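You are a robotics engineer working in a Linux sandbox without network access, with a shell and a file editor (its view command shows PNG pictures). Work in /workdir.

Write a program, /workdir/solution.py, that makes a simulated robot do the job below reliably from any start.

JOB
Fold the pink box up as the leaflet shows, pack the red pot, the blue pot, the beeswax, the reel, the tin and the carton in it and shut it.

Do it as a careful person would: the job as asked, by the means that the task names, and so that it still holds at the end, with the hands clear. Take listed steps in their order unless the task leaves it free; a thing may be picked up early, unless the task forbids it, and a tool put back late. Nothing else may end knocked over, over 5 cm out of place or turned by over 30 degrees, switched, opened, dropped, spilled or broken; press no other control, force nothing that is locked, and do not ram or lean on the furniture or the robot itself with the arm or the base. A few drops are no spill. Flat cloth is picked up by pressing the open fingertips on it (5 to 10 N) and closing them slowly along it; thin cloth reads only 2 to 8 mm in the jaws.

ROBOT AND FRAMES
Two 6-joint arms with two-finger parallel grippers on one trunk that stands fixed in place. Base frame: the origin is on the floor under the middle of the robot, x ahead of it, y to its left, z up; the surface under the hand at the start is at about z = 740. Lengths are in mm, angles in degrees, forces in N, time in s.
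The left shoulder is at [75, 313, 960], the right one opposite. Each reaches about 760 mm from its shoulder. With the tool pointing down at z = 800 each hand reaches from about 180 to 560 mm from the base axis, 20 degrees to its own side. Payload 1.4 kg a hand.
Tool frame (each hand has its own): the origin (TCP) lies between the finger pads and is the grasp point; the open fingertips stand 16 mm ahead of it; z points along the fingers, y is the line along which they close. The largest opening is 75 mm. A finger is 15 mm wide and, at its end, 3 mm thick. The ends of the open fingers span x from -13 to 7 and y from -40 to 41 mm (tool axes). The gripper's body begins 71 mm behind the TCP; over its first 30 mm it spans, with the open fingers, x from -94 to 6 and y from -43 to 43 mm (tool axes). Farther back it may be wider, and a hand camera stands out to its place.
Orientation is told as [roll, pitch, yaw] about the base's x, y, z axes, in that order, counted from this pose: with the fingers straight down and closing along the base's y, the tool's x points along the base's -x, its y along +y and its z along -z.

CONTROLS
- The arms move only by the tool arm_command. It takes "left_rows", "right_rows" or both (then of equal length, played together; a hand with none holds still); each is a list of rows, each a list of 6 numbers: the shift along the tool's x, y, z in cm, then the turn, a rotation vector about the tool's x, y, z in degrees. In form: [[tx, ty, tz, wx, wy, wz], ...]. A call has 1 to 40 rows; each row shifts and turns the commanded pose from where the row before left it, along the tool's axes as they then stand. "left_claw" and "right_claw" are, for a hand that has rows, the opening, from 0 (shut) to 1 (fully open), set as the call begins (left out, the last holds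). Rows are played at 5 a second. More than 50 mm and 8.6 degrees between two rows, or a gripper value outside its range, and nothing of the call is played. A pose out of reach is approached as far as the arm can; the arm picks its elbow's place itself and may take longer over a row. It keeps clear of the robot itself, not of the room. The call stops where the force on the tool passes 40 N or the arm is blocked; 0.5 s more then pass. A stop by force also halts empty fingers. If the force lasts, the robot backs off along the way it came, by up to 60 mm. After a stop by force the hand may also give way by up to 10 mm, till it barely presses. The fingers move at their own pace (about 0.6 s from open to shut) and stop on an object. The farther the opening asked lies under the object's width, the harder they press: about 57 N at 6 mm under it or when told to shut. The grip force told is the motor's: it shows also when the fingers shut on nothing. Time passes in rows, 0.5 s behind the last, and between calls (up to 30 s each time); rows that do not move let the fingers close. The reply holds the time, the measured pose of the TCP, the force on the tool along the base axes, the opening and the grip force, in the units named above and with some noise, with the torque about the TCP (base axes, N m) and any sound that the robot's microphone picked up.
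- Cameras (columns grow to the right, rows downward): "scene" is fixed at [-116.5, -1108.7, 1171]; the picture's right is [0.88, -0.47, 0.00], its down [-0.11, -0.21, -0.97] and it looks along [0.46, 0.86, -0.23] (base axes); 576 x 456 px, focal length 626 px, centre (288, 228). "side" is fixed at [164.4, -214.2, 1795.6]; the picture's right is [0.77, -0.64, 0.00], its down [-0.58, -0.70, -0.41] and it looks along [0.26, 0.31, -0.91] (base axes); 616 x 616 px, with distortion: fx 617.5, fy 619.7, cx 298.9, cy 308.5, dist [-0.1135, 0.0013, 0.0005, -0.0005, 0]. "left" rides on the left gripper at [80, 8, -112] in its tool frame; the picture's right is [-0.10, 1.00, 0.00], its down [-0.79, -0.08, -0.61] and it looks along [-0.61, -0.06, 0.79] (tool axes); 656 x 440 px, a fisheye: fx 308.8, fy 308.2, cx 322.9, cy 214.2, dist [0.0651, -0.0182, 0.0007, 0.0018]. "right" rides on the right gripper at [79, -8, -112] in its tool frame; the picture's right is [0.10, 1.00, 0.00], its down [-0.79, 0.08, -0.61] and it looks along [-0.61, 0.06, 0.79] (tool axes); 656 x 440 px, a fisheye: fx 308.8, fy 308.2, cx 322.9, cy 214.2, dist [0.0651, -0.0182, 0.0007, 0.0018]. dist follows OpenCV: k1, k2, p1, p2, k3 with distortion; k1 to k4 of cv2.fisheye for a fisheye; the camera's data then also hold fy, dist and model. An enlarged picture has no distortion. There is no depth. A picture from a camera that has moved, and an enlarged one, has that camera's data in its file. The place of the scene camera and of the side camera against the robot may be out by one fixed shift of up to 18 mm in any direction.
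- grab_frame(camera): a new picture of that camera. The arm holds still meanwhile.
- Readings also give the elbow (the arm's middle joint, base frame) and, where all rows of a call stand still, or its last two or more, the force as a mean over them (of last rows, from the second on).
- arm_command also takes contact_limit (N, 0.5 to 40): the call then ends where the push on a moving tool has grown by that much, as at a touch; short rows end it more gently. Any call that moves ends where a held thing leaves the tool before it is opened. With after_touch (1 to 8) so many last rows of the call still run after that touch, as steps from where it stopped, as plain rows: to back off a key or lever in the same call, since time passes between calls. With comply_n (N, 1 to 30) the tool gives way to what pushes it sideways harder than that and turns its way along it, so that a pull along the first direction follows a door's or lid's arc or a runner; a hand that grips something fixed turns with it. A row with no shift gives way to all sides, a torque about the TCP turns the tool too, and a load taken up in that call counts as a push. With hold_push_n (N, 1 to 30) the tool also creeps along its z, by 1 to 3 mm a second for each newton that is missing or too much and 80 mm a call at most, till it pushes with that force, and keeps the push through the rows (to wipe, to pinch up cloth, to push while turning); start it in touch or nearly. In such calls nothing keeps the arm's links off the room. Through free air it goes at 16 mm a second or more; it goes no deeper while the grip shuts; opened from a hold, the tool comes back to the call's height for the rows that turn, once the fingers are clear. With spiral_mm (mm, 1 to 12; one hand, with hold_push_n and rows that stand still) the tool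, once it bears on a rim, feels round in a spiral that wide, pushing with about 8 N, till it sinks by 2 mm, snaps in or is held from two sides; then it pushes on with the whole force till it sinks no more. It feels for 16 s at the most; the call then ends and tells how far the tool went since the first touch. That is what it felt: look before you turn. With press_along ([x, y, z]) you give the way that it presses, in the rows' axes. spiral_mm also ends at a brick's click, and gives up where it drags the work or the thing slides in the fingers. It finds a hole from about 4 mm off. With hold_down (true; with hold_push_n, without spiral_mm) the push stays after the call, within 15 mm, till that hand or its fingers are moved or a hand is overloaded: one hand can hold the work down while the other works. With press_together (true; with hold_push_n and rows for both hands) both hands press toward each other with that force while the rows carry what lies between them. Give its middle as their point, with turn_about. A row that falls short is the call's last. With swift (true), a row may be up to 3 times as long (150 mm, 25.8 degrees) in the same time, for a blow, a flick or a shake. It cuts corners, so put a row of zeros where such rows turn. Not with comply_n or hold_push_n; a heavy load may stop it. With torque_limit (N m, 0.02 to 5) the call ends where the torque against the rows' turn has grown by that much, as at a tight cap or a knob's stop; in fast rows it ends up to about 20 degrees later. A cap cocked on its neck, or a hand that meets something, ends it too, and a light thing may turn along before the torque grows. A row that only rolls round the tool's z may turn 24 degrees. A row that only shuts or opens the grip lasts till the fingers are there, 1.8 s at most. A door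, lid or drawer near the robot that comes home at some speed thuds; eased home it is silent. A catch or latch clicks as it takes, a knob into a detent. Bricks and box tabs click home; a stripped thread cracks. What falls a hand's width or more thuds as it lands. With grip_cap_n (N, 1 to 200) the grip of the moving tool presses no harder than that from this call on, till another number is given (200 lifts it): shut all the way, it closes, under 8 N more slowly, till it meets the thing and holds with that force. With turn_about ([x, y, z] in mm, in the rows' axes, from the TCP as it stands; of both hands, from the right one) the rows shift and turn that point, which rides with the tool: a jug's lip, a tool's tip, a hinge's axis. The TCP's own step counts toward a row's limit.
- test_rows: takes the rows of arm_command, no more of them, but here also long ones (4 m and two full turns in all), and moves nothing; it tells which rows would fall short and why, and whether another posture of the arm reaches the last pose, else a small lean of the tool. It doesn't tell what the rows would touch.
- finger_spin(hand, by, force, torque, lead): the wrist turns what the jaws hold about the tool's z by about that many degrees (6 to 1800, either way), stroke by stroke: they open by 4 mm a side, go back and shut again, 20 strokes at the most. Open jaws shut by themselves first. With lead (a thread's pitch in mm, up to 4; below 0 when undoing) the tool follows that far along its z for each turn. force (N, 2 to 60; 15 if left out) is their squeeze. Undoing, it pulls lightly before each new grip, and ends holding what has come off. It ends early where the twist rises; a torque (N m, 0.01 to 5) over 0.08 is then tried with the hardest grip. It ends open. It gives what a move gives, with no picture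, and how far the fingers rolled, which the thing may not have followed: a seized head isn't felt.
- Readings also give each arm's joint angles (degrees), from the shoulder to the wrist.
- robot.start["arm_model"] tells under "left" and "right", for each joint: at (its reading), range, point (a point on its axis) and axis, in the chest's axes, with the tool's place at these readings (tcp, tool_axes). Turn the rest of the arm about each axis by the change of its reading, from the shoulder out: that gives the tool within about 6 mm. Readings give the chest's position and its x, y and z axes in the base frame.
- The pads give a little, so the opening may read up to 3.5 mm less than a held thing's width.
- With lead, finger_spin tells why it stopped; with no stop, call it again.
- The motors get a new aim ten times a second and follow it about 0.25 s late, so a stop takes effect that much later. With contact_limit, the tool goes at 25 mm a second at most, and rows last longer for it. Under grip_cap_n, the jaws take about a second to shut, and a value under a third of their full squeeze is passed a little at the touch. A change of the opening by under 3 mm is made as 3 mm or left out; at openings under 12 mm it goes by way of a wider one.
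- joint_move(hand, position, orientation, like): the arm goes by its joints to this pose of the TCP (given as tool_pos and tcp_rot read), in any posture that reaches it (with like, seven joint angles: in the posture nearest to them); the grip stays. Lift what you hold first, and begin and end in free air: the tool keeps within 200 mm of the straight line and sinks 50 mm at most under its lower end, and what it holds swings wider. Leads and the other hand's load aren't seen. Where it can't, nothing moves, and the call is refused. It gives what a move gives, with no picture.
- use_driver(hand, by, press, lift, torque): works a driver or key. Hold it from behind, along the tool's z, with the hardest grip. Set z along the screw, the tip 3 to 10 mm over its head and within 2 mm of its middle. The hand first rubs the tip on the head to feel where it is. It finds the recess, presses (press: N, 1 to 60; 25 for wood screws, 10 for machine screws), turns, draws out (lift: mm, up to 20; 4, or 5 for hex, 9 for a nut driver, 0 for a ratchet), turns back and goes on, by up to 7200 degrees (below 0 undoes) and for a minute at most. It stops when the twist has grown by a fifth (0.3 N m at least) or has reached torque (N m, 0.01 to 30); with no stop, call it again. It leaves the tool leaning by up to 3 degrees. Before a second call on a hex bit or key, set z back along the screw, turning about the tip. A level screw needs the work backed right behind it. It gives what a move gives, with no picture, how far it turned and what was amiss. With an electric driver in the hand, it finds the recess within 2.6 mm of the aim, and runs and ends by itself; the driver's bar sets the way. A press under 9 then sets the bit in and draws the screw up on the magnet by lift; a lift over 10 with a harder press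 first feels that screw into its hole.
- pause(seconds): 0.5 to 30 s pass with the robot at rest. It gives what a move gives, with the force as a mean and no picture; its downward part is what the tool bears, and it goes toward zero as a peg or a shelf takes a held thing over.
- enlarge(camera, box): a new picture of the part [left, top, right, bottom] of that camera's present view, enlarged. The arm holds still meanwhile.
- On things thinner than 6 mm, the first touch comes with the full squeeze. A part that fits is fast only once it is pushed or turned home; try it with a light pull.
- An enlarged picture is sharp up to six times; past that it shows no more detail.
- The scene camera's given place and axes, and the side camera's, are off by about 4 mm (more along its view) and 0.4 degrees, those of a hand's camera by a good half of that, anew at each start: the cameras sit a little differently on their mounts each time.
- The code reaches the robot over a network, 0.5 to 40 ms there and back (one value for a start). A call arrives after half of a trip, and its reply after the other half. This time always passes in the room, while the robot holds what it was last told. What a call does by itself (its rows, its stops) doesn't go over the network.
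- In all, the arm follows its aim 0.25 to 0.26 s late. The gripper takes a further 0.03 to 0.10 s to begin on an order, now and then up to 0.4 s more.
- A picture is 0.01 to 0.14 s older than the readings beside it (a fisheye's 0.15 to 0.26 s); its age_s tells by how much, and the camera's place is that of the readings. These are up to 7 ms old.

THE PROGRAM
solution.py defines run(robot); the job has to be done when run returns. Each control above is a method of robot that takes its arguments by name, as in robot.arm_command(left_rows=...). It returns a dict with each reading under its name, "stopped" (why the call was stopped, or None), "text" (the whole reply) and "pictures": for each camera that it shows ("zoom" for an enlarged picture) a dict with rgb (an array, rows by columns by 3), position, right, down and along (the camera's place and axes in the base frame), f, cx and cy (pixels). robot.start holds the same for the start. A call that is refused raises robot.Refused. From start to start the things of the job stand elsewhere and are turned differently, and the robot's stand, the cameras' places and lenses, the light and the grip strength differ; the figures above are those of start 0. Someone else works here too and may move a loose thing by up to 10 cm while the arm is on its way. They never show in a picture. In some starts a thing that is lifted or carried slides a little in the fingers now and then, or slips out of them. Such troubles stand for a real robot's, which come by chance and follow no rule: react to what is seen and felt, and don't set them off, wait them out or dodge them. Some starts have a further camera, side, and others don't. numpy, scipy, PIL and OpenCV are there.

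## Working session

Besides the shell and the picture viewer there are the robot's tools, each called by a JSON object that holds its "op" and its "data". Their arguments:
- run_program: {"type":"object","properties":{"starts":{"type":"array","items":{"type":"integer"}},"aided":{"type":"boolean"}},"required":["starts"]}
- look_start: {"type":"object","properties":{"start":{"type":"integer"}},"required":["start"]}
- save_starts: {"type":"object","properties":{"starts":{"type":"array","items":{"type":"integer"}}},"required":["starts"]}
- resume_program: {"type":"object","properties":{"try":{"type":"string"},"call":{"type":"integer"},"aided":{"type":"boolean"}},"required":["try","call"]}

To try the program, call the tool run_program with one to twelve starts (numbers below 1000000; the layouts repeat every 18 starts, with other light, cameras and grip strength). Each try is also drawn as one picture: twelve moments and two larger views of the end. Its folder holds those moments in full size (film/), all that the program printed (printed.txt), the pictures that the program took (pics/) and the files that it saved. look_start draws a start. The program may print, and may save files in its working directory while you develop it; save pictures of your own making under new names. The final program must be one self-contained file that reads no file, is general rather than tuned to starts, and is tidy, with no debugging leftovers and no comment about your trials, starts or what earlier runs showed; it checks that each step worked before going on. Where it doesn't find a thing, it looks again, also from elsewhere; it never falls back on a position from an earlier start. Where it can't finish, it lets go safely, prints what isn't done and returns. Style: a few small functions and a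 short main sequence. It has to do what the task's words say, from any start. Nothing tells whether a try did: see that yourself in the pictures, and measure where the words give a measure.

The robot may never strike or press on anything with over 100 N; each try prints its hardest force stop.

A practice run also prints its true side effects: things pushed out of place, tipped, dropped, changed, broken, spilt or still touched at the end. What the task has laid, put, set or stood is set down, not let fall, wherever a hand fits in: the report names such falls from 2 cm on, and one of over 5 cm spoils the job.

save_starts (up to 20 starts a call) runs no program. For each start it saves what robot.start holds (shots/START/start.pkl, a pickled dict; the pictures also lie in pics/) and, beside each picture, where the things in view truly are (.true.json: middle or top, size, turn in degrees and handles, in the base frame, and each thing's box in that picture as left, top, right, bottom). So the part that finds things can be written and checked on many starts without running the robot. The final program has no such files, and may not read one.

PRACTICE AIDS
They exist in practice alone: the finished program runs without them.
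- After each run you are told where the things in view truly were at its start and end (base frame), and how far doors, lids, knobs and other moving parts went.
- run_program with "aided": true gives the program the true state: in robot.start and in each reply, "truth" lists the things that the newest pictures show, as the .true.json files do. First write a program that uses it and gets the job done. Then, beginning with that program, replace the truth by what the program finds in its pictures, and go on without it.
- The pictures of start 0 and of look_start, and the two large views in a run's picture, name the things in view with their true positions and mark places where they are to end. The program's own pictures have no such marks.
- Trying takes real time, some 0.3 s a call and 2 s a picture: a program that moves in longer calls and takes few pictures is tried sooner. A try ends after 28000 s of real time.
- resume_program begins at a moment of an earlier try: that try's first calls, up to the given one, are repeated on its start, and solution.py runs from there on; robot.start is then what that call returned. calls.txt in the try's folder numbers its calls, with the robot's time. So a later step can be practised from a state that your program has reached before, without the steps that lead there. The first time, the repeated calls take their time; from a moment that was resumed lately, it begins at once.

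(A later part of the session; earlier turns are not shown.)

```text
truly, at the start (base frame, mm): pink box middle [412.0, -73.0, 741.0], turned 14.0 degrees; red pot middle [551.0, 137.0, 751.0], turned 111.0 degrees; pink box inside top [412.0, -72.0, 743.0], turned 14.0 degrees; blue pot middle [646.0, 150.0, 751.0], turned 173.0 degrees; beeswax middle [608.0, -199.0, 749.0], turned 101.0 degrees; reel middle [554.0, 213.0, 750.0], turned -159.0 degrees; tin middle [645.0, -263.0, 749.0], turned -57.0 degrees; carton middle [617.0, -20.0, 750.0], turned -153.0 degrees; purple t-shirt middle [447.0, 569.0, 765.0], its own corners (two of the hem, then the upper outer ends) [[380.0, 567.0, 742.0], [446.0, 544.0, 767.0], [424.0, 649.0, 741.0], [426.0, 491.0, 741.0]], the middle of its top edge [517.0, 641.0, 741.0], 20% lying open; teal peg bar middle [436.0, -628.0, 753.0], turned -87.0 degrees; pink box lid flap middle [341.0, 220.0, 741.0], turned to 0.0 degrees (shut 90.0, open 0.0); pink box left front ear middle [339.0, -201.0, 741.0], turned to -0.0 degrees (shut 90.0, open 0.0); pink peg bar middle [486.0, -632.0, 753.0], turned 88.0 degrees; pink box inner wall middle [450.0, -229.0, 741.0], turned to 0.0 degrees (shut 90.0, open 0.0); pink peg bar middle [536.0, -628.0, 753.0], turned -89.0 degrees; pink box wall top middle [443.0, -203.0, 741.0], turned to -0.0 degrees (shut 90.0, open 0.0)
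truly, at the end (base frame, mm): pink box middle [411.0, -42.0, 741.0], turned 4.0 degrees; red pot middle [441.0, 6.0, 754.0], turned 149.0 degrees; pink box inside top [411.0, -40.0, 743.0], turned 4.0 degrees; blue pot middle [379.0, 9.0, 754.0], turned 160.0 degrees; beeswax middle [381.0, -34.0, 752.0], turned -176.0 degrees; reel middle [437.0, -35.0, 753.0], turned -121.0 degrees; tin middle [451.0, -75.0, 752.0], turned 32.0 degrees; carton middle [390.0, -75.0, 753.0], turned 4.0 degrees; pink box lid middle [411.0, -35.0, 786.0], turned to 94.8 degrees (shut 90.0, open 0.0); pink box left lid wing middle [340.0, -42.0, 768.0], turned to 93.5 degrees (shut 90.0, open 0.0); pink box wall top middle [416.0, -120.0, 790.0], turned to 86.4 degrees (shut 90.0, open 0.0); pink box left side middle [335.0, -47.0, 766.0], turned to 89.6 degrees (shut 90.0, open 0.0); pink box left back ear middle [356.0, 33.0, 766.0], turned to 89.8 degrees (shut 90.0, open 0.0); pink box left front ear middle [369.0, -123.0, 766.0], turned to 89.6 degrees (shut 90.0, open 0.0); pink box inner wall middle [416.0, -116.0, 766.0], turned to 92.7 degrees (shut 90.0, open 0.0); pink box lid flap middle [416.0, -112.0, 764.0], turned to 84.9 degrees (shut 90.0, open 0.0)
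truly, parts that move: pink box lid flap turns from 90 (shut) to 0 (open) degrees: 0 at the start, 0 to 114.9 on the way, 84.9 at the end; pink box left front ear turns from 90 (shut) to 0 (open) degrees: -0 at the start, -70.2 to 172.1 on the way, 89.6 at the end; pink box inner wall turns from 90 (shut) to 0 (open) degrees: 0 at the start, 0 to 110.2 on the way, 92.7 at the end; pink box wall top turns from 90 (shut) to 0 (open) degrees: -0 at the start, -1.2 to 97.3 on the way, 86.4 at the end; pink box left lid wing turns from 90 (shut) to 0 (open) degrees: 0 at the start, 0 to 172 on the way, 93.5 at the end; pink box left side turns from 90 (shut) to 0 (open) degrees: -0 at the start, -0 to 159.7 on the way, 89.6 at the end; pink box lid turns from 90 (shut) to 0 (open) degrees: 0 at the start, -0.7 to 94.8 on the way, 94.8 at the end; pink box left back ear turns from 90 (shut) to 0 (open) degrees: 0 at the start, -70.1 to 172.1 on the way, 89.8 at the end
The box is folded, packed and shut.

start 134: the program ran to its end; ended at 1405 s after 765 calls; force stops 0; side effects: none; picture: runs/119_start134/film.png
truly, at the start (base frame, mm): pink box middle [324.0, 175.0, 741.0], turned 8.0 degrees; red pot middle [560.0, 324.0, 751.0], turned 172.0 degrees; pink box inside top [324.0, 177.0, 743.0], turned 8.0 degrees; blue pot middle [518.0, -55.0, 751.0], turned -170.0 degrees; beeswax middle [541.0, -195.0, 749.0], turned 87.0 degrees; reel middle [422.0, -47.0, 750.0], turned 11.0 degrees; tin middle [593.0, 135.0, 749.0], turned 139.0 degrees; carton middle [611.0, -126.0, 750.0], turned 103.0 degrees; pink box inner wall middle [346.0, 17.0, 741.0], turned to 0.0 degrees (shut 90.0, open 0.0); pink box wall top middle [342.0, 44.0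, 741.0], turned to -0.0 degrees (shut 90.0, open 0.0); pink box left side middle [224.0, 162.0, 741.0], turned to -0.0 degrees (shut 90.0, open 0.0); pink box left front ear middle [239.0, 55.0, 741.0], turned to -0.0 degrees (shut 90.0, open 0.0); pink box front wall middle [338.0, 71.0, 741.0], turned to -0.0 degrees (shut 90.0, open 0.0); pink box back wall middle [309.0, 280.0, 741.0], turned to -0.0 degrees (shut 90.0, open 0.0); pink box left back ear middle [210.0, 266.0, 741.0], turned to 0.0 degrees (shut 90.0, open 0.0); pink box right side middle [424.0, 189.0, 741.0], turned to -0.0 degrees (shut 90.0, open 0.0)
truly, at the end (base frame, mm): pink box middle [388.0, -33.0, 741.0], turned -1.0 degrees; red pot middle [421.0, 20.0, 754.0], turned -177.0 degrees; pink box inside top [388.0, -31.0, 743.0], turned -1.0 degrees; blue pot middle [360.0, 20.0, 754.0], turned -108.0 degrees; beeswax middle [357.0, -19.0, 752.0], turned -151.0 degrees; reel middle [415.0, -22.0, 753.0], turned -18.0 degrees; tin middle [425.0, -63.0, 752.0], turned 131.0 degrees; carton middle [365.0, -63.0, 753.0], turned 179.0 degrees; pink box lid middle [389.0, -25.0, 786.0], turned to 94.9 degrees (shut 90.0, open 0.0); pink box left lid wing middle [318.0, -27.0, 768.0], turned to 93.6 degrees (shut 90.0, open 0.0); pink box wall top middle [388.0, -111.0, 790.0], turned to 87.3 degrees (shut 90.0, open 0.0); pink box left side middle [312.0, -32.0, 766.0], turned to 89.7 degrees (shut 90.0, open 0.0); pink box left back ear middle [340.0, 46.0, 766.0], turned to 89.9 degrees (shut 90.0, open 0.0); pink box left front ear middle [340.0, -110.0, 766.0], turned to 89.6 degrees (shut 90.0, open 0.0); pink box inner wall middle [388.0, -107.0, 766.0], turned to 91.8 degrees (shut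 90.0, open 0.0); pink box lid flap middle [388.0, -103.0, 763.0], turned to 84.8 degrees (shut 90.0, open 0.0)
truly, parts that move: pink box inner wall turns from 90 (shut) to 0 (open) degrees: 0 at the start, 0 to 110.8 on the way, 91.8 at the end; pink box wall top turns from 90 (shut) to 0 (open) degrees: -0 at the start, -1 to 97.3 on the way, 87.3 at the end; pink box left side turns from 90 (shut) to 0 (open) degrees: -0 at the start, -0 to 160.8 on the way, 89.7 at the end; pink box left front ear turns from 90 (shut) to 0 (open) degrees: -0 at the start, -76.8 to 172.1 on the way, 89.6 at the end; pink box front wall turns from 90 (shut) to 0 (open) degrees: -0 at the start, -0.3 to 90.6 on the way, 89.4 at the end; pink box back wall turns from 90 (shut) to 0 (open) degrees: -0 at the start, -0.7 to 90.6 on the way, 90.5 at the end; pink box left back ear turns from 90 (shut) to 0 (open) degrees: 0 at the start, -76.7 to 172.1 on the way, 89.9 at the end; pink box right side turns from 90 (shut) to 0 (open) degrees: -0 at the start, -0 to 149 on the way, 90 at the end
The box is folded, packed and shut.

start 135: the program ran to its end; ended at 1315 s after 690 calls; force stops 0; side effects: none; picture: runs/119_start135/film.png
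truly, at the start (base frame, mm): pink box middle [319.0, -103.0, 741.0], turned -27.0 degrees; red pot middle [523.0, 231.0, 751.0], turned -126.0 degrees; pink box inside top [319.0, -102.0, 743.0], turned -27.0 degrees; blue pot middle [585.0, 121.0, 751.0], turned 155.0 degrees; beeswax middle [546.0, -232.0, 749.0], turned -90.0 degrees; reel middle [559.0, -3.0, 750.0], turned 125.0 degrees; tin middle [618.0, -243.0, 749.0], turned -37.0 degrees; carton middle [573.0, -173.0, 750.0], turned 151.0 degrees; pink box right front ear middle [360.0, -245.0, 741.0], turned to -0.0 degrees (shut 90.0, open 0.0); pink box wall top middle [259.0, -222.0, 741.0], turned to -0.0 degrees (shut 90.0, open 0.0); pink box front wall middle [271.0, -198.0, 741.0], turned to -0.0 degrees (shut 90.0, open 0.0); pink box inner wall middle [247.0, -246.0, 741.0], turned to 0.0 degrees (shut 90.0, open 0.0); pink box right side middle [409.0, -149.0, 741.0], turned to -0.0 degrees (shut 90.0, open 0.0); purple t-shirt middle [347.0, 619.0, 765.0], its own corners (two of the hem, then the upper outer ends) [[280.0, 617.0, 742.0], [346.0, 594.0, 767.0], [324.0, 699.0, 741.0], [326.0, 541.0, 741.0]], the middle of its top edge [417.0, 691.0, 741.0], 20% lying open; pink box left front ear middle [181.0, -154.0, 741.0], turned to -0.0 degrees (shut 90.0, open 0.0); pink box left side middle [229.0, -58.0, 741.0], turned to -0.0 degrees (shut 90.0, open 0.0)
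truly, at the end (base frame, mm): pink box middle [398.0, -42.0, 741.0], turned -2.0 degrees; red pot middle [432.0, 6.0, 754.0], turned -137.0 degrees; pink box inside top [398.0, -41.0, 743.0], turned -2.0 degrees; blue pot middle [369.0, 11.0, 754.0], turned 144.0 degrees; beeswax middle [366.0, -30.0, 752.0], turned -9.0 degrees; reel middle [422.0, -36.0, 753.0], turned -178.0 degrees; tin middle [432.0, -78.0, 752.0], turned 45.0 degrees; carton middle [371.0, -68.0, 753.0], turned 178.0 degrees; pink box lid middle [398.0, -35.0, 787.0], turned to 94.6 degrees (shut 90.0, open 0.0); pink box left lid wing middle [327.0, -35.0, 768.0], turned to 93.3 degrees (shut 90.0, open 0.0); pink box left side middle [321.0, -40.0, 766.0], turned to 89.6 degrees (shut 90.0, open 0.0); pink box wall top middle [395.0, -121.0, 790.0], turned to 87.8 degrees (shut 90.0, open 0.0); pink box left back ear middle [351.0, 38.0, 766.0], turned to 89.5 degrees (shut 90.0, open 0.0); pink box left front ear middle [348.0, -119.0, 766.0], turned to 89.6 degrees (shut 90.0, open 0.0); pink box inner wall middle [395.0, -117.0, 766.0], turned to 91.4 degrees (shut 90.0, open 0.0); pink box lid flap middle [395.0, -113.0, 764.0], turned to 85.0 degrees (shut 90.0, open 0.0)
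truly, parts that move: pink box right front ear turns from 90 (shut) to 0 (open) degrees: -0 at the start, -39.1 to 172.1 on the way, 89.6 at the end; pink box wall top turns from 90 (shut) to 0 (open) degrees: -0 at the start, -0.3 to 97.3 on the way, 87.8 at the end; pink box front wall turns from 90 (shut) to 0 (open) degrees: -0 at the start, -0.2 to 90.6 on the way, 89.4 at the end; pink box inner wall turns from 90 (shut) to 0 (open) degrees: 0 at the start, 0 to 111 on the way, 91.4 at the end; pink box right side turns from 90 (shut) to 0 (open) degrees: -0 at the start, -0 to 149.3 on the way, 91.1 at the end; pink box left front ear turns from 90 (shut) to 0 (open) degrees: -0 at the start, -72.5 to 172.1 on the way, 89.6 at the end; pink box left side turns from 90 (shut) to 0 (open) degrees: -0 at the start, -0 to 160 on the way, 89.6 at the end; pink box left lid wing turns from 90 (shut) to 0 (open) degrees: 0 at the start, 0 to 172 on the way, 93.3 at the end
The box is folded, packed and shut.

start 136: the program ran to its end; ended at 1426 s after 746 calls; force stops 0; side effects: none; picture: runs/119_start136/film.png
truly, at the start (base frame, mm): pink box middle [385.0, -80.0, 741.0], turned 35.0 degrees; red pot middle [520.0, 87.0, 751.0], turned -170.0 degrees; pink box inside top [384.0, -79.0, 743.0], turned 35.0 degrees; blue pot middle [618.0, -32.0, 751.0], turned -13.0 degrees; beeswax middle [597.0, -348.0, 749.0], turned -140.0 degrees; reel middle [644.0, 39.0, 750.0], turned 1.0 degrees; tin middle [636.0, -142.0, 749.0], turned 119.0 degrees; carton middle [597.0, -238.0, 750.0], turned 83.0 degrees; pink box lid middle [266.0, 88.0, 741.0], turned to -0.0 degrees (shut 90.0, open 0.0); pink box right lid wing middle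 [338.0, 143.0, 741.0], turned to 0.0 degrees (shut 90.0, open 0.0); pink box back wall middle [324.0, 6.0, 741.0], turned to -0.0 degrees (shut 90.0, open 0.0); pink box right back ear middle [406.0, 64.0, 741.0], turned to 0.0 degrees (shut 90.0, open 0.0); pink box left lid wing middle [190.0, 39.0, 741.0], turned to 0.0 degrees (shut 90.0, open 0.0); pink box lid flap middle [210.0, 166.0, 741.0], turned to 0.0 degrees (shut 90.0, open 0.0); pink box left back ear middle [242.0, -52.0, 741.0], turned to 0.0 degrees (shut 90.0, open 0.0); pink box right side middle [467.0, -22.0, 741.0], turned to -0.0 degrees (shut 90.0, open 0.0)
truly, at the end (base frame, mm): pink box middle [399.0, -43.0, 741.0], turned 3.0 degrees; red pot middle [430.0, 12.0, 754.0], turned -160.0 degrees; pink box inside top [399.0, -41.0, 743.0], turned 3.0 degrees; blue pot middle [369.0, 6.0, 754.0], turned 53.0 degrees; beeswax middle [369.0, -32.0, 752.0], turned -63.0 degrees; reel middle [427.0, -31.0, 753.0], turned -19.0 degrees; tin middle [438.0, -73.0, 752.0], turned -165.0 degrees; carton middle [379.0, -74.0, 753.0], turned -178.0 degrees; pink box lid middle [399.0, -36.0, 787.0], turned to 94.6 degrees (shut 90.0, open 0.0); pink box left lid wing middle [328.0, -42.0, 768.0], turned to 93.6 degrees (shut 90.0, open 0.0); pink box left side middle [323.0, -47.0, 766.0], turned to 89.6 degrees (shut 90.0, open 0.0); pink box wall top middle [403.0, -121.0, 790.0], turned to 87.7 degrees (shut 90.0, open 0.0); pink box left back ear middle [346.0, 33.0, 766.0], turned to 89.5 degrees (shut 90.0, open 0.0); pink box left front ear middle [356.0, -123.0, 766.0], turned to 89.6 degrees (shut 90.0, open 0.0); pink box back wall middle [395.0, 40.0, 766.0], turned to 87.5 degrees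 (shut 90.0, open 0.0); pink box inner wall middle [403.0, -117.0, 766.0], turned to 91.5 degrees (shut 90.0, open 0.0)
truly, parts that move: pink box lid turns from 90 (shut) to 0 (open) degrees: -0 at the start, -0.6 to 94.6 on the way, 94.6 at the end; pink box right lid wing turns from 90 (shut) to 0 (open) degrees: 0 at the start, 0 to 172 on the way, 94 at the end; pink box back wall turns from 90 (shut) to 0 (open) degrees: -0 at the start, -0.6 to 90.5 on the way, 87.5 at the end; pink box right back ear turns from 90 (shut) to 0 (open) degrees: 0 at the start, -30.7 to 172.1 on the way, 90.1 at the end; pink box left lid wing turns from 90 (shut) to 0 (open) degrees: 0 at the start, 0 to 172 on the way, 93.6 at the end; pink box lid flap turns from 90 (shut) to 0 (open) degrees: 0 at the start, 0 to 113.2 on the way, 85 at the end; pink box left back ear turns from 90 (shut) to 0 (open) degrees: 0 at the start, -71.8 to 172.1 on the way, 89.5 at the end; pink box right side turns from 90 (shut) to 0 (open) degrees: -0 at the start, -0 to 148.7 on the way, 90.2 at the end
The box is folded, packed and shut.

start 137: the program ran to its end; ended at 1470 s after 793 calls; force stops 1, the hardest at 40 N; side effects: none; picture: runs/119_start137/film.png
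truly, at the start (base frame, mm): pink box middle [307.0, 42.0, 741.0], turned -12.0 degrees; red pot middle [547.0, 51.0, 751.0], turned -177.0 degrees; pink box inside top [308.0, 43.0, 743.0], turned -12.0 degrees; blue pot middle [491.0, -21.0, 751.0], turned -96.0 degrees; beeswax middle [432.0, -231.0, 749.0], turned -154.0 degrees; reel middle [560.0, -120.0, 750.0], turned 85.0 degrees; tin middle [303.0, -294.0, 749.0], turned 46.0 degrees; carton middle [479.0, -148.0, 750.0], turned 46.0 degrees; pink box left side middle [209.0, 63.0, 741.0], turned to -0.0 degrees (shut 90.0, open 0.0); pink box back wall middle [330.0, 145.0, 741.0], turned to -0.0 degrees (shut 90.0, open 0.0); pink box left back ear middle [232.0, 166.0, 741.0], turned to 0.0 degrees (shut 90.0, open 0.0); pink box front wall middle [285.0, -62.0, 741.0], turned to -0.0 degrees (shut 90.0, open 0.0); pink box left front ear middle [186.0, -42.0, 741.0], turned to -0.0 degrees (shut 90.0, open 0.0); pink box right side middle [406.0, 20.0, 741.0], turned to -0.0 degrees (shut 90.0, open 0.0); pink box inner wall middle [273.0, -115.0, 741.0], turned to 0.0 degrees (shut 90.0, open 0.0); pink box wall top middle [279.0, -88.0, 741.0], turned to -0.0 degrees (shut 90.0, open 0.0)
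truly, at the end (base frame, mm): pink box middle [389.0, -33.0, 741.0], turned -2.0 degrees; red pot middle [423.0, 20.0, 754.0], turned 123.0 degrees; pink box inside top [389.0, -31.0, 743.0], turned -2.0 degrees; blue pot middle [362.0, 21.0, 754.0], turned -41.0 degrees; beeswax middle [358.0, -21.0, 752.0], turned -62.0 degrees; reel middle [413.0, -27.0, 753.0], turned 153.0 degrees; tin middle [424.0, -68.0, 752.0], turned -154.0 degrees; carton middle [364.0, -60.0, 753.0], turned -2.0 degrees; pink box lid middle [389.0, -26.0, 786.0], turned to 94.9 degrees (shut 90.0, open 0.0); pink box left lid wing middle [318.0, -26.0, 768.0], turned to 92.9 degrees (shut 90.0, open 0.0); pink box wall top middle [387.0, -111.0, 790.0], turned to 87.5 degrees (shut 90.0, open 0.0); pink box left side middle [313.0, -30.0, 766.0], turned to 89.7 degrees (shut 90.0, open 0.0); pink box left back ear middle [342.0, 47.0, 766.0], turned to 89.9 degrees (shut 90.0, open 0.0); pink box left front ear middle [339.0, -110.0, 766.0], turned to 89.6 degrees (shut 90.0, open 0.0); pink box inner wall middle [387.0, -108.0, 766.0], turned to 91.6 degrees (shut 90.0, open 0.0); pink box lid flap middle [387.0, -103.0, 763.0], turned to 84.8 degrees (shut 90.0, open 0.0)
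truly, parts that move: pink box left side turns from 90 (shut) to 0 (open) degrees: -0 at the start, -0 to 156.2 on the way, 89.7 at the end; pink box back wall turns from 90 (shut) to 0 (open) degrees: -0 at the start, -0.5 to 90.6 on the way, 87.6 at the end; pink box left back ear turns from 90 (shut) to 0 (open) degrees: 0 at the start, -58.9 to 172.1 on the way, 89.9 at the end; pink box front wall turns from 90 (shut) to 0 (open) degrees: -0 at the start, -0.3 to 90.6 on the way, 89.4 at the end; pink box left front ear turns from 90 (shut) to 0 (open) degrees: -0 at the start, -59 to 172.1 on the way, 89.6 at the end; pink box right side turns from 90 (shut) to 0 (open) degrees: -0 at the start, -0 to 148.7 on the way, 90.6 at the end; pink box inner wall turns from 90 (shut) to 0 (open) degrees: 0 at the start, 0 to 110.4 on the way, 91.6 at the end; pink box wall top turns from 90 (shut) to 0 (open) degrees: -0 at the start, -1 to 97.8 on the way, 87.5 at the end
The box is folded, packed and shut.

start 138: the program ran to its end; ended at 1371 s after 733 calls; force stops 0; side effects: none; picture: runs/119_start138/film.png
truly, at the start (base frame, mm): pink box middle [285.0, -112.0, 741.0], turned -23.0 degrees; red pot middle [505.0, 179.0, 751.0], turned 114.0 degrees; pink box inside top [286.0, -110.0, 743.0], turned -23.0 degrees; blue pot middle [501.0, -157.0, 751.0], turned 128.0 degrees; beeswax middle [439.0, -246.0, 749.0], turned -161.0 degrees; reel middle [536.0, -9.0, 750.0], turned 95.0 degrees; tin middle [536.0, -76.0, 749.0], turned -42.0 degrees; carton middle [546.0, -291.0, 750.0], turned -161.0 degrees; pink box right front ear middle [335.0, -250.0, 741.0], turned to -0.0 degrees (shut 90.0, open 0.0); pink box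 wall top middle [233.0, -234.0, 741.0], turned to -0.0 degrees (shut 90.0, open 0.0); pink box front wall middle [244.0, -209.0, 741.0], turned to -0.0 degrees (shut 90.0, open 0.0); pink box inner wall middle [222.0, -259.0, 741.0], turned to 0.0 degrees (shut 90.0, open 0.0); pink box right side middle [378.0, -151.0, 741.0], turned to -0.0 degrees (shut 90.0, open 0.0); purple t-shirt middle [347.0, 569.0, 765.0], its own corners (two of the hem, then the upper outer ends) [[280.0, 567.0, 742.0], [346.0, 544.0, 767.0], [324.0, 649.0, 741.0], [326.0, 491.0, 741.0]], the middle of its top edge [417.0, 641.0, 741.0], 20% lying open; pink box left front ear middle [151.0, -171.0, 741.0], turned to -0.0 degrees (shut 90.0, open 0.0); pink box left side middle [193.0, -72.0, 741.0], turned to -0.0 degrees (shut 90.0, open 0.0)
truly, at the end (base frame, mm): pink box middle [385.0, -36.0, 741.0], turned -6.0 degrees; red pot middle [424.0, 14.0, 754.0], turned 39.0 degrees; pink box inside top [386.0, -34.0, 743.0], turned -6.0 degrees; blue pot middle [362.0, 18.0, 754.0], turned -166.0 degrees; beeswax middle [356.0, -24.0, 752.0], turned -88.0 degrees; reel middle [410.0, -29.0, 753.0], turned 148.0 degrees; tin middle [417.0, -71.0, 752.0], turned 19.0 degrees; carton middle [355.0, -61.0, 753.0], turned -5.0 degrees; pink box lid middle [386.0, -29.0, 787.0], turned to 94.6 degrees (shut 90.0, open 0.0); pink box left lid wing middle [315.0, -24.0, 768.0], turned to 93.4 degrees (shut 90.0, open 0.0); pink box left side middle [309.0, -28.0, 766.0], turned to 89.6 degrees (shut 90.0, open 0.0); pink box wall top middle [378.0, -114.0, 790.0], turned to 87.4 degrees (shut 90.0, open 0.0); pink box left back ear middle [344.0, 47.0, 766.0], turned to 89.9 degrees (shut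 90.0, open 0.0); pink box left front ear middle [330.0, -109.0, 766.0], turned to 89.6 degrees (shut 90.0, open 0.0); pink box inner wall middle [378.0, -110.0, 766.0], turned to 91.9 degrees (shut 90.0, open 0.0); pink box lid flap middle [378.0, -105.0, 764.0], turned to 85.0 degrees (shut 90.0, open 0.0)
truly, parts that move: pink box right front ear turns from 90 (shut) to 0 (open) degrees: -0 at the start, -38 to 172.1 on the way, 89.6 at the end; pink box wall top turns from 90 (shut) to 0 (open) degrees: -0 at the start, -0.9 to 96.8 on the way, 87.4 at the end; pink box front wall turns from 90 (shut) to 0 (open) degrees: -0 at the start, -0.3 to 90.6 on the way, 89.4 at the end; pink box inner wall turns from 90 (shut) to 0 (open) degrees: 0 at the start, 0 to 108.3 on the way, 91.9 at the end; pink box right side turns from 90 (shut) to 0 (open) degrees: -0 at the start, -0 to 149.1 on the way, 90 at the end; pink box left front ear turns from 90 (shut) to 0 (open) degrees: -0 at the start, -60 to 172.1 on the way, 89.6 at the end; pink box left side turns from 90 (shut) to 0 (open) degrees: -0 at the start, -0 to 156.5 on the way, 89.6 at the end; pink box left lid wing turns from 90 (shut) to 0 (open) degrees: 0 at the start, 0 to 172 on the way, 93.4 at the end
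The box is folded, packed and shut.
```

```bash
cd /workdir; cat lastopen.py; python3 lastopen.py 119 -3; for s in 129 137; do echo == $s; grep -n -i "stop\|force" runs/119_start$s/calls.txt | head -5; done; sed -n 1,3p runs/119_start129/calls.txt
```

```text
import sys,glob,re
from PIL import Image, ImageDraw
runs=sorted(glob.glob(f'runs/{sys.argv[1]}_*'),key=lambda r:int(r.split('start')[1]))
k=int(sys.argv[2]); w=410
ims=[]
for r in runs:
    fs=sorted([f for f in glob.glob(r+'/pics/*.png') if re.search('left|right',f)],key=lambda f:int(f.split('/')[-1].split('_')[0]))
    i=Image.open(fs[k]).convert('RGB'); i=i.resize((w,int(i.height*w/i.width))); ImageDraw.Draw(i).text((4,4),r[5:]+' '+fs[k].split('/')[-1],fill=(255,255,0)); ims.append(i)
c=4;h=ims[0].height
W=Image.new('RGB',(w*c,h*((len(ims)+c-1)//c)))
for j,i in enumerate(ims): W.paste(i,(w*(j%c),h*(j//c)))
W.save('pics/m1.png')
== 129
== 137
1 5.5 s arm_command
2 6.3 s joint_move
3 7.0 s joint_move
```

View /workdir/runs/119_start129/film.png

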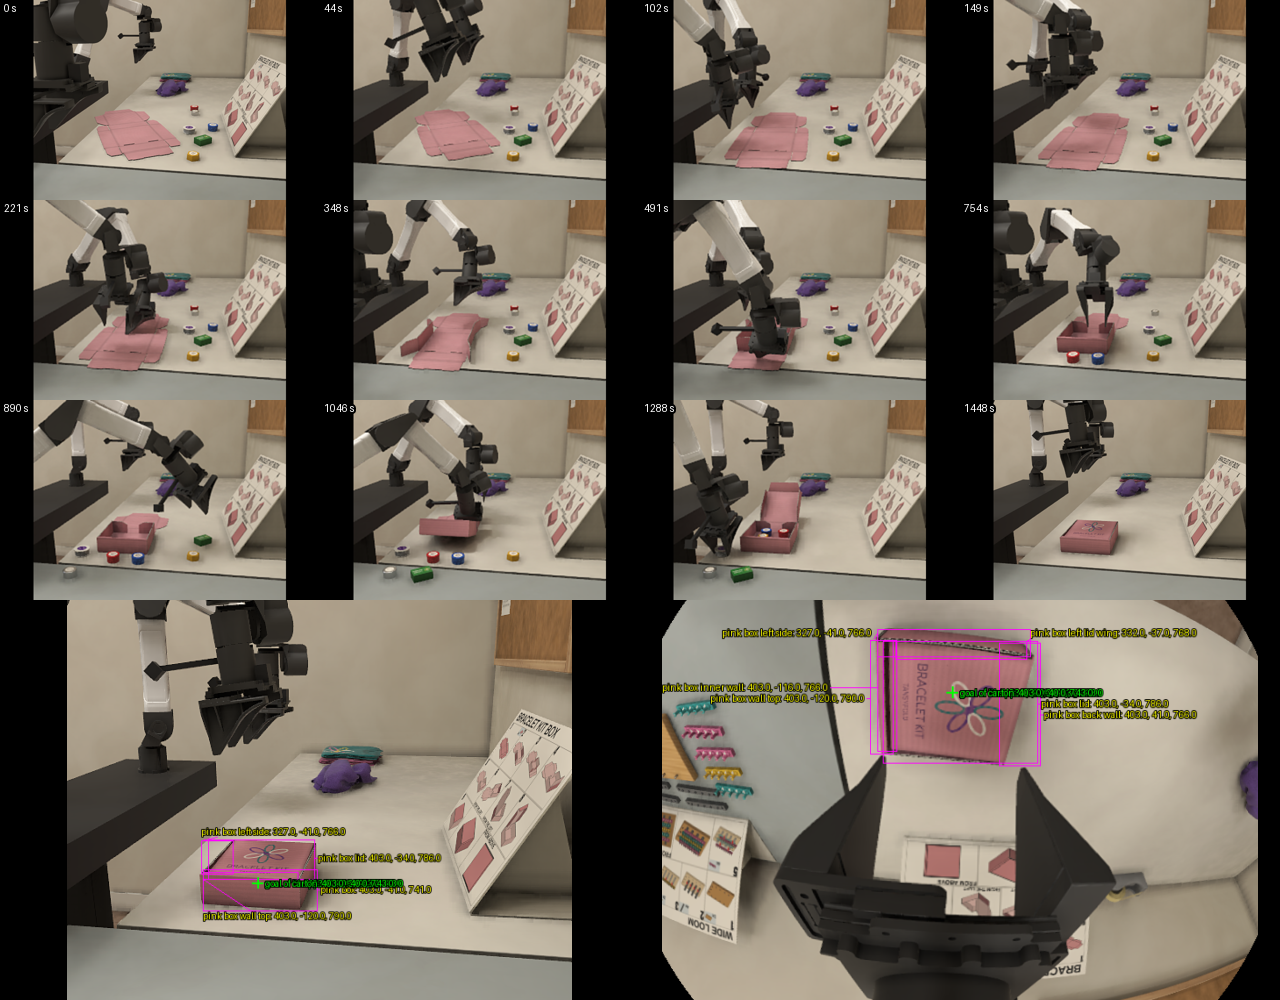

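View /workdir/pics/m1.png

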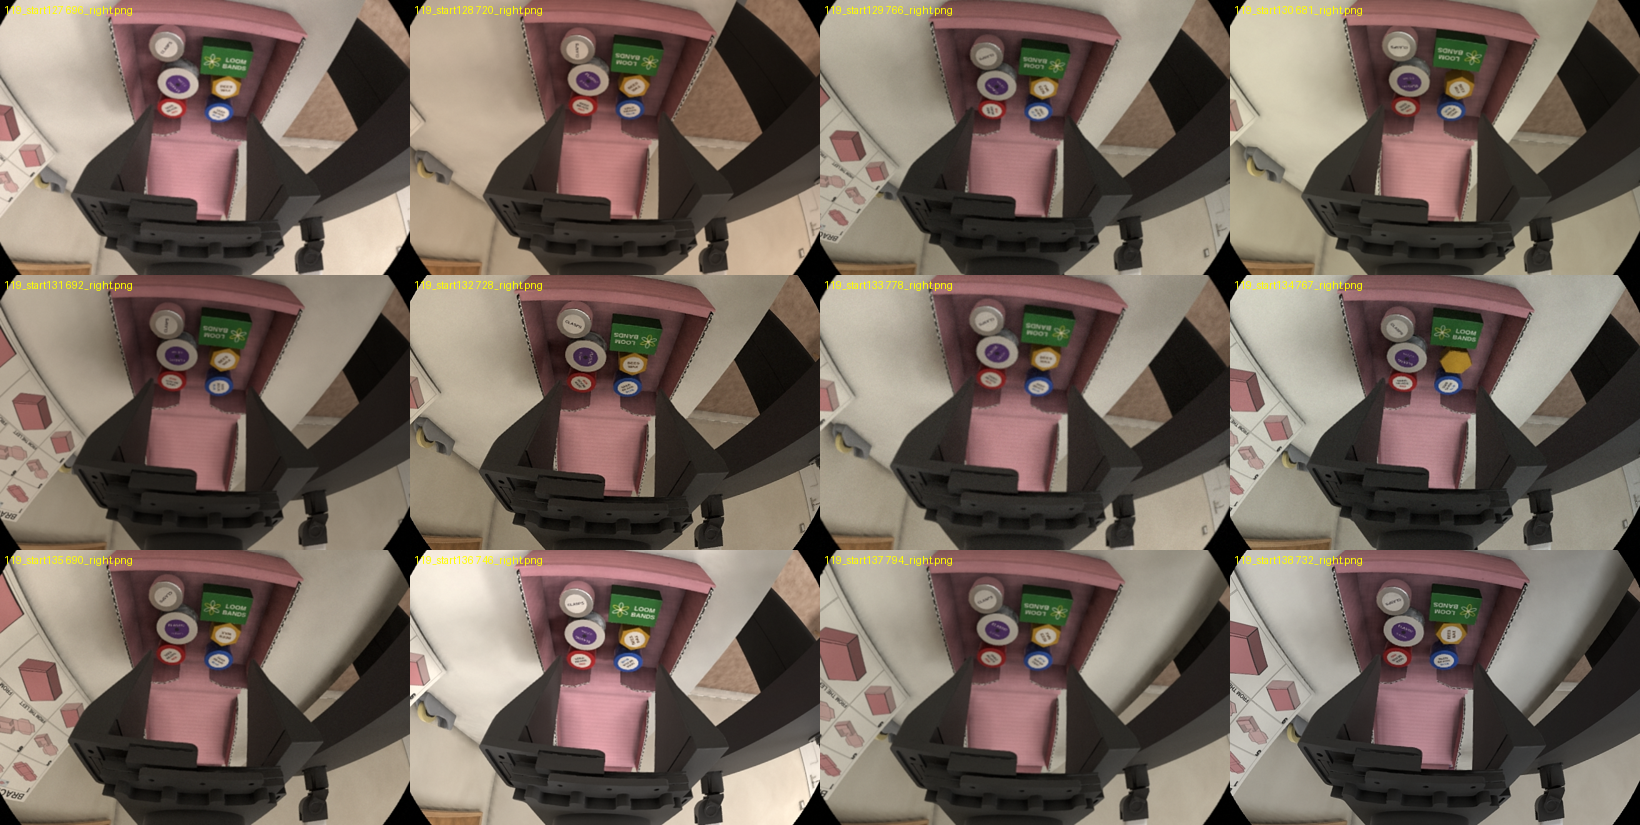

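```bash
cd /workdir; ls runs/119_start129 runs/119_start129/film; cat runs/119_start129/printed.txt; awk '{print $4}' runs/119_start129/calls.txt | sort | uniq -c; cat dev/b_arm.py
```

```text
runs/119_start129:
calls.txt
film
film.png
pics
printed.txt
solution.py

runs/119_start129/film:
00_0s.png
01_44s.png
02_102s.png
03_149s.png
04_221s.png
05_348s.png
06_491s.png
07_754s.png
08_890s.png
09_1046s.png
10_1288s.png
11_1448s.png
The box is folded, packed and shut.
    552 arm_command
    101 grab_frame
     11 joint_move
    101 pause


# The arms

REAL = [0, 1, 3, 4, 5, 6]  # the joints that move, of the seven that are read
LAG = np.array([0.15, 0.85, 0.55, 0.4, 0.42, 0.4])  # how far friction keeps each joint behind its command
STIFF = np.array([70, 70, 70, 11, 11, 10.0])  # N m per radian
ELBOW_LEAST = 16  # just short of a stretched arm
NO_PUSH = np.zeros(6)
PALE = np.array([1.06, 1, 0.91])  # the table's colour in a balanced picture


class Arm:
    """One arm: its chain of joints, its calibration and the command it follows."""

    def __init__(self, start, name):
        m, chest = start['arm_model'][name], np.array(start['chest position'])
        self.name = name
        self.q0 = np.array(m['at'])[REAL]
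        self.lo, self.hi = np.array(m['range'])[REAL].T
        self.lo[2] = ELBOW_LEAST
        self.points = np.array(m['point'])[REAL] + chest
        self.axes = np.array([unit(a) for a in np.array(m['axis'])[REAL]])
        self.T0 = pose(np.array(m['tcp']) + chest, Rot.from_matrix(np.array(m['tool_axes']).T).as_matrix())
        self.offset, self.seat = np.zeros(6), np.eye(4)
        self.side = 1 if name == 'left' else -1
        self.mount = self.told_mount = inv(read_pose(start, name)) @ cam_pose(start['pictures'][name])
        self.read(start)
        self.resync()

    def chain(self, q):
        """The tool's pose as the robot reads it, and a point on each joint and its axis."""
        T, pts, axs = np.eye(4), np.empty((6, 3)), np.empty((6, 3))
        for i, d in enumerate(q - self.q0):
            pts[i], axs[i] = apply(T, self.points[i]), T[:3, :3] @ self.axes[i]
            T = T @ about(self.points[i], self.axes[i] * d)
        return T @ self.T0, pts, axs

    def solve(self, T, q, margin=0.0):
        q = np.array(q, float)
        for _ in range(30):
            F, pts, axs = self.chain(q)
            e = np.r_[T[:3, 3] - F[:3, 3], 200 * cv2.Rodrigues(T[:3, :3] @ F[:3, :3].T)[0].ravel()]
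            if np.linalg.norm(e) < 0.05:
                break
            J = np.vstack([np.cross(axs, F[:3, 3] - pts).T, 200 * axs.T])
            d = np.degrees(J.T @ np.linalg.solve(J @ J.T + 20 * np.eye(6), e))
            q = np.clip(q + d / max(1, np.abs(d).max() / 25), self.lo + margin, self.hi - margin)
        return q, np.linalg.norm(e)

    def sag(self, q):
        """How far the hand's weight bends the wrist beyond its readings."""
        T, pts, axs = self.chain(q)
        lever = np.cross(apply(T, [-35, 0, -100]) - pts, [0, 0, -1])
        return (lever * axs).sum(1) * np.array([0, 0, 0, 0.006, 0.007, 0])

    def true(self, q):
        return self.seat @ self.chain(q + self.offset + self.sag(q))[0]

    def eye(self, q=None):
        return self.true(self.q if q is None else q) @ self.mount

    def joints(self, T, seed, margin=3.0):
        q, err = self.solve(inv(self.seat) @ T, seed + self.offset, margin)
        return q - self.offset - self.sag(q), err

    def posture(self, T, margin=3.0):
        """Joint angles for a pose, however far off it is, or None."""
        out = T[:2, 3] - self.points[0][:2]
        for roll in (0, 75, -75):
            q, err = self.joints(T, np.array([np.degrees(np.arctan2(out[1], out[0])), 45, 85, 50, 90, roll]), margin)
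            if err < 1:
                return q

    def eased(self, T):
        """The pose, leaned about the fingertips toward the arm's foot by as little as brings it within reach."""
        tip = apply(T, TIP * UP)
        for lean in range(0, 13, 2):
            leaned = about(tip, lean * unit(np.cross(UP, self.points[0] - tip))) @ T
            if self.posture(leaned) is not None:
                if lean: print('   eased', self.name, lean, T[:3, 3].round())
                return leaned
        raise Failed(f'the {self.name} hand does not reach {T[:3, 3].round()}')

    def read(self, r):
        self.q = self.solve(read_pose(r, self.name), np.array(r[self.name + '_joint angles'])[REAL], -5)[0]
        self.force = np.array(r.get(self.name + '_mean force', r[self.name + '_wrist_force']))
        self.opening = r[self.name + '_opening']

    def resync(self):
        """After a stop, go on from where the arm stands."""
        self.aim, self.lead, self.push, self.adrift = self.q.copy(), np.zeros(6), NO_PUSH, True

    def give(self, q):
        """Degrees that the joints give per newton at the fingertips."""
        T, pts, axs = self.chain(q)
        return np.degrees(np.hstack([np.cross(axs, apply(T, [0, 0, TIP]) - pts), axs]) / 1000 / STIFF[:, None])

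    def command(self, aim, lead, push):
        return self.chain(aim + lead + self.give(aim) @ push)[0]

    def bearable(self, q, push):
        """The push, lessened so that the command stays near enough to the tool not to count as blocked."""
        far = gap(self.command(q, 0, push), self.chain(q)[0])[0] if push.any() else 0
        return push * min(1, 86 / (far + 1e-6))

    @property
    def load(self):
        """The force that the fingertips exert, from how far the joints are held back."""
        G, w = self.give(self.q), 1 / (LAG + 0.2)
        return np.linalg.lstsq(G[:, :3] * w[:, None], (self.aim + G @ self.push - self.q) * w, rcond=None)[0]

    @property
    def now(self):
        return self.true(self.q)

    @property
    def goal(self):
        return self.true(self.aim)

    def rows(self, path):
        """Rows that lead through the joint path, ahead of it by the joints' friction."""
        rows, states, aim, lead = [], [], self.aim, self.lead
        last = self.command(aim, lead, self.push)
        for q, push in path:
            lead = np.clip(lead + 3 * (q - aim), -LAG, LAG)
            aim, T = q, self.command(q, lead, push)
            D, last = inv(last) @ T, T
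            rows.append([float(x) for x in np.r_[D[:3, 3] / 10, vec(D[:3, :3])]])
            states.append((aim, lead, push))
        return rows, states


class Bot:
    """The robot, and what is known of the box and the things."""

    def __init__(self, robot):
        self.robot, self.reply, self.clicks = robot, robot.start, 0
        self.arms, self.casts = {h: Arm(robot.start, h) for h in HANDS}, {h: [] for h in HANDS}
        self.hands, self.held, self.carrier = HANDS, None, None
        self.box, self.angles = None, dict.fromkeys([*NAMES, 'roll'], 0.0)
        self.front = self.back = self.home = self.spots = self.room = None
        self.goods, self.shots = goods(), []

    def take(self, reply):
        self.reply = reply
        self.clicks += reply.get('heard', '').count('click')
        for a in self.arms.values():
            a.read(reply)

    def plan(self, ways, step, turn):
        """Joint paths of equal length that lead the hands straight from waypoint to waypoint."""
        paths = {h: [(self.arms[h].aim, self.arms[h].push)] for h in ways}
        for i in range(max(map(len, ways.values()))):
            legs, n = {}, 1
            for h, way in ways.items():
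                w, (q, push) = way[min(i, len(way) - 1)], paths[h][-1]
                B, end = w if isinstance(w, tuple) else (w, NO_PUSH)
                B = B if self.arms[h].joints(B, q)[1] < 3 else self.arms[h].eased(B)
                legs[h] = self.arms[h].true(q), B, push, np.r_[end, NO_PUSH][:6]
                d, a = gap(*legs[h][:2])
                n = max(n, int(np.ceil(max(d / step, a / turn, np.linalg.norm(end[:3] - push[:3]) / 1.5) - 0.05)))
            for h, (A, B, push, end) in legs.items():
                for t in np.arange(1, n + 1) / n:
                    q, err = self.arms[h].joints(blend(A, B, t), paths[h][-1][0])
                    paths[h].append((q, self.arms[h].bearable(q, push + t * (end - push))))
                if err > 3:
                    raise Failed(f'the {h} hand does not reach {B[:3, 3].round()}')
        return {h: p[1:] for h, p in paths.items()}

    def split(self, paths):
        """The joint paths, with more steps where one would be too long for a row."""
        while True:
            rows = np.array([self.arms[h].rows(p)[0] for h, p in paths.items()])
            parts = np.ceil((np.linalg.norm(rows.reshape(len(rows), -1, 2, 3), axis=3) / [4.9, 8.4]).max((0, 2)) + 1e-6).astype(int)
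            if parts.max() == 1:
                return paths
            paths = {h: [(a[0] + (b[0] - a[0]) * t, a[1] + (b[1] - a[1]) * t)
                         for a, b, n in zip([(self.arms[h].aim, self.arms[h].push)] + p, p, parts) for t in np.arange(1, n + 1) / n]
                     for h, p in paths.items()}

    def play(self, paths, hold=0, **options):
        """Play joint paths; False if force or reach stopped them.

        A stop slackens both arms, so a hand that holds the box then presses anew.
        """
        paths = {h: p + p[-1:] * hold for h, p in paths.items()}
        while all(paths.values()):
            paths = self.split(paths)
            made = {h: self.arms[h].rows(p[:40]) for h, p in paths.items()}
            r = self.robot.arm_command(**{h + '_rows': rows for h, (rows, _) in made.items()}, **options)
            self.take(r)
            stop, short = r['stopped'] or '', [k for k in r if 'out of reach' in k]
            for h, arm in self.arms.items():
                if stop or any(k.startswith(h) for k in short):
                    arm.resync()
                elif h in made:
                    arm.aim, arm.lead, arm.push = made[h][1][-1]
            if stop or short: print('   stop:', stop[:70], [(k, r[k]) for k in short])
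            if stop and self.held and self.held[0] not in paths:
                self.go(**{self.held[0]: (self.arms[self.held[0]].now, self.held[1])})
            slip = re.search(r'row (\d+).*left the tool', stop)
            if (stop or short) and not slip:
                return False
            paths = {h: p[int(slip[1]) if slip else 40:] for h, p in paths.items()}
        return True

    def go(self, step=36, turn=6, **kw):
        """Along waypoints, given as left= and right=."""
        ways = {h: kw.pop(h) for h in HANDS if h in kw}
        ways = {h: w if isinstance(w, list) else [w] for h, w in ways.items()}
        return self.play(self.plan(ways, step, turn), **kw)

    def swing(self, **kw):
        """Through free air, by the joints."""
        ends = {h: self.arms[h].posture(self.arms[h].eased(kw.pop(h))) for h in HANDS if h in kw}
        n = 1
        while True:
            paths = {h: list(np.linspace(self.arms[h].aim, q, n + 1)) for h, q in ends.items()}
            poses = [[self.arms[h].chain(q)[0] for q in p] for h, p in paths.items()]
            worst = max(max(d / 36, a / 6) for p in poses for d, a in map(gap, p, p[1:]))
            if worst <= 1:
                return self.play({h: [(q, NO_PUSH) for q in p[1:]] for h, p in paths.items()}, **kw)
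            n = max(n + 1, int(n * worst))

    def anchor(self, h):
        """In free air, make the robot's own command the one that is known here, if the two have come apart."""
        arm = self.arms[h]
        far, askew = gap(arm.now, arm.goal)
        if far > 5 or askew > 1.2: print(f'   anchor {h} {far:.1f} {askew:.1f} {arm.adrift}')  # dev
        if arm.adrift or far > 6 or askew > 1.4:
            T = arm.chain(arm.aim)[0]
            turn = Rot.from_matrix(T[:3, :3] @ DOWN).as_euler('xyz', degrees=True)
            try:
                self.take(self.robot.joint_move(hand=h, position=T[:3, 3].tolist(), orientation=turn.tolist()))
            except self.robot.Refused:
                return
            arm.lead, arm.push, arm.adrift = np.zeros(6), NO_PUSH, False

    def picture(self, h):
        self.take(self.robot.pause(seconds=0.5))
        self.last = self.robot.grab_frame(camera=h)
        return self.balanced(h, self.last['pictures'][h])

    def balanced(self, h, pic):
        """The picture without its camera's colour cast, which shows on the pale table and walls."""
        pale = pic['rgb'][::4, ::4].reshape(-1, 3) + 1.0
        pale = pale[(pale.mean(1) > 90) & (pale.max(1) < 250) & ~pink(pale)]
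        if len(pale) > 1500:
            self.casts[h].append(np.median(pale / pale[:, 1:2], 0))
        return {**pic, 'rgb': np.uint8(np.clip(pic['rgb'] * PALE / np.median(self.casts[h] or [PALE], 0), 0, 255))}
```

```bash
cd /workdir; cat mont.py; ls runs/119_start134/pics | grep png | grep -v scene | grep -v side | sort -n | tail -48 | tr '\n' ' '; python3 mont.py 119_start134 right "-22:-2" 328
```

```text
import sys,glob
from PIL import Image
d=sorted(glob.glob(f'runs/{sys.argv[1]}*'))[int(sys.argv[5]) if len(sys.argv)>5 else 0]
pat=sys.argv[2] if len(sys.argv)>2 else 'zoom'
fs=sorted(glob.glob(f'{d}/pics/*{pat}.png'))
if len(sys.argv)>3 and sys.argv[3]!='all': fs=eval(f'fs[{sys.argv[3]}]') if ':' in sys.argv[3] else [fs[int(i)] for i in sys.argv[3].split(',')]
w=int(sys.argv[4]) if len(sys.argv)>4 else 400
ims=[Image.open(f) for f in fs]; ims=[i.resize((w,int(i.height*w/i.width))) for i in ims]
c=min(len(ims),1650//w); h=max(i.height for i in ims)
W=Image.new('RGB',(w*c,h*((len(ims)+c-1)//c)))
for k,i in enumerate(ims): W.paste(i,(w*(k%c),h*(k//c)))
W.save('pics/m1.png'); print([f.split('/')[-1][:-4] for f in fs])
311_right.png 329_right.png 344_right.png 353_right.png 361_left.png 379_left.png 394_left.png 402_left.png 411_right.png 425_right.png 436_right.png 464_right.png 472_left.png 484_right.png 489_left.png 501_right.png 504_right.png 508_right.png 524_right.png 528_right.png 533_left.png 546_left.png 561_left.png 575_left.png 588_left.png 603_left.png 617_left.png 632_left.png 643_left.png 655_right.png 659_right.png 662_right.png 674_right.png 677_right.png 689_right.png 693_right.png 703_right.png 706_right.png 709_right.png 721_right.png 724_right.png 737_right.png 740_right.png 752_right.png 755_right.png 767_right.png 818_right.png 826_right.png ['508_right',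 '524_right', '528_right', '655_right', '659_right', '662_right', '674_right', '677_right', '689_right', '693_right', '703_right', '706_right', '709_right', '721_right', '724_right', '737_right', '740_right', '752_right', '755_right', '767_right']
```

View /workdir/pics/m1.png

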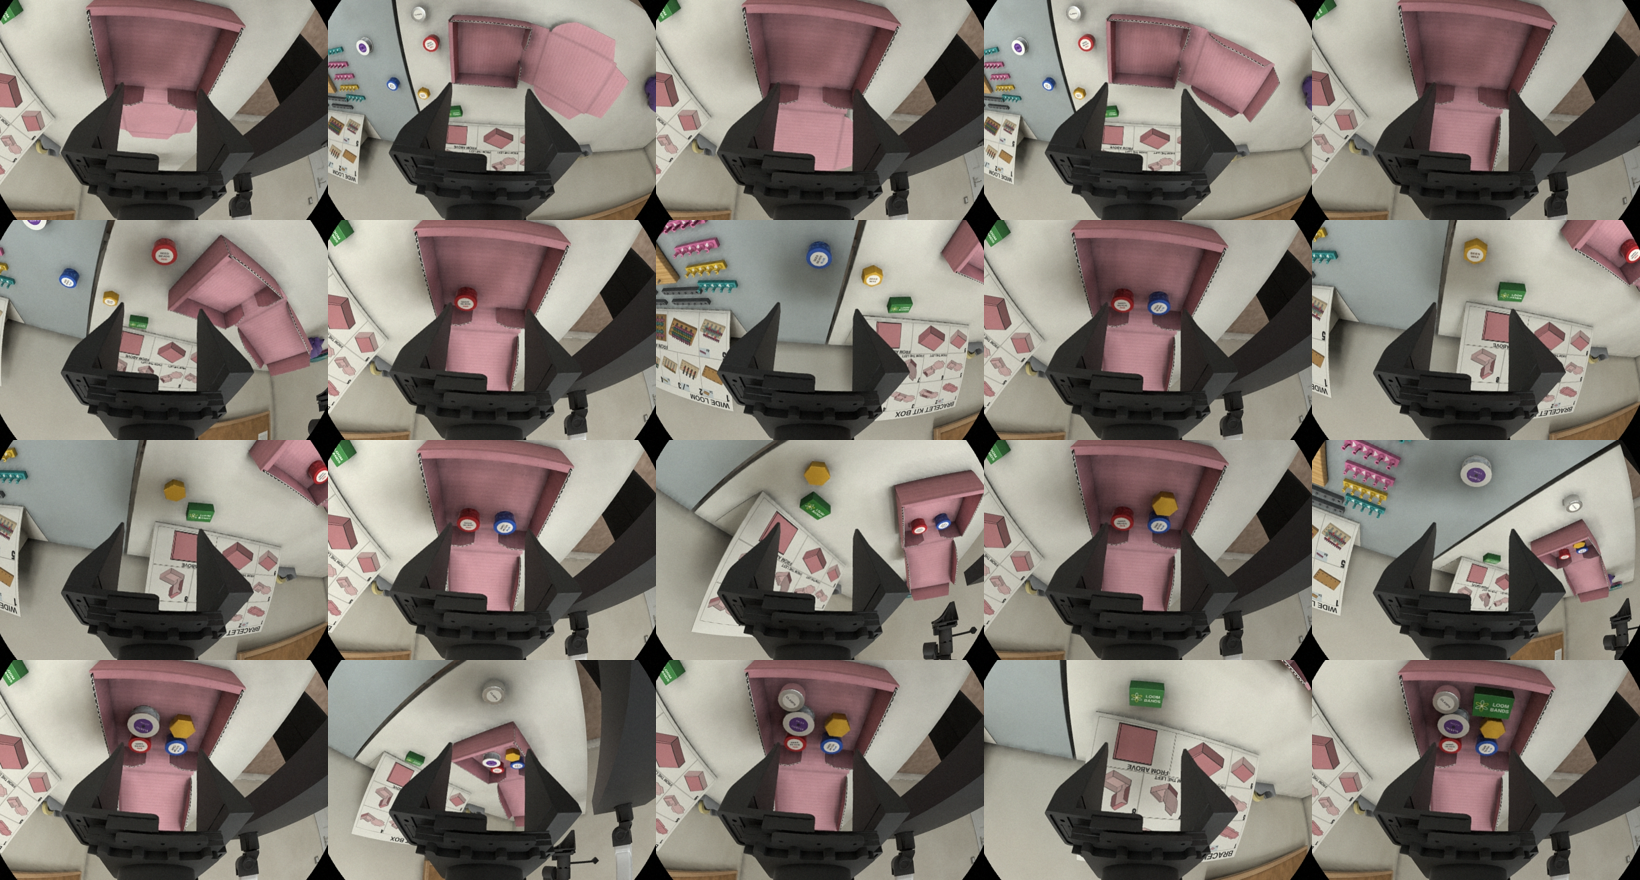

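```bash
cd /workdir; sed -n 680,716p runs/119_start134/calls.txt; cat runs/119_start134/printed.txt
```

```text
680 1274.2 s pause
681 1274.2 s grab_frame
682 1275.5 s arm_command
683 1277.4 s arm_command
684 1280.3 s arm_command
685 1281.8 s arm_command
686 1284.2 s arm_command
687 1286.6 s arm_command
688 1289.7 s arm_command
689 1290.8 s arm_command
690 1292.5 s arm_command
691 1293.9 s arm_command
692 1294.9 s pause
693 1294.9 s grab_frame
694 1299.3 s arm_command
695 1300.3 s pause
696 1300.3 s grab_frame
697 1301.7 s arm_command
698 1303.6 s arm_command
699 1306.5 s arm_command
700 1308.0 s arm_command
701 1312.0 s arm_command
702 1314.3 s arm_command
703 1317.5 s arm_command
704 1318.6 s arm_command
705 1320.3 s arm_command
706 1321.7 s arm_command
707 1322.7 s pause
708 1322.7 s grab_frame
709 1327.3 s arm_command
710 1329.0 s arm_command
711 1330.6 s arm_command
712 1331.9 s arm_command
713 1334.8 s arm_command
714 1335.5 s joint_move
715 1338.3 s arm_command
716 1343.5 s arm_command
The box is folded, packed and shut.
```

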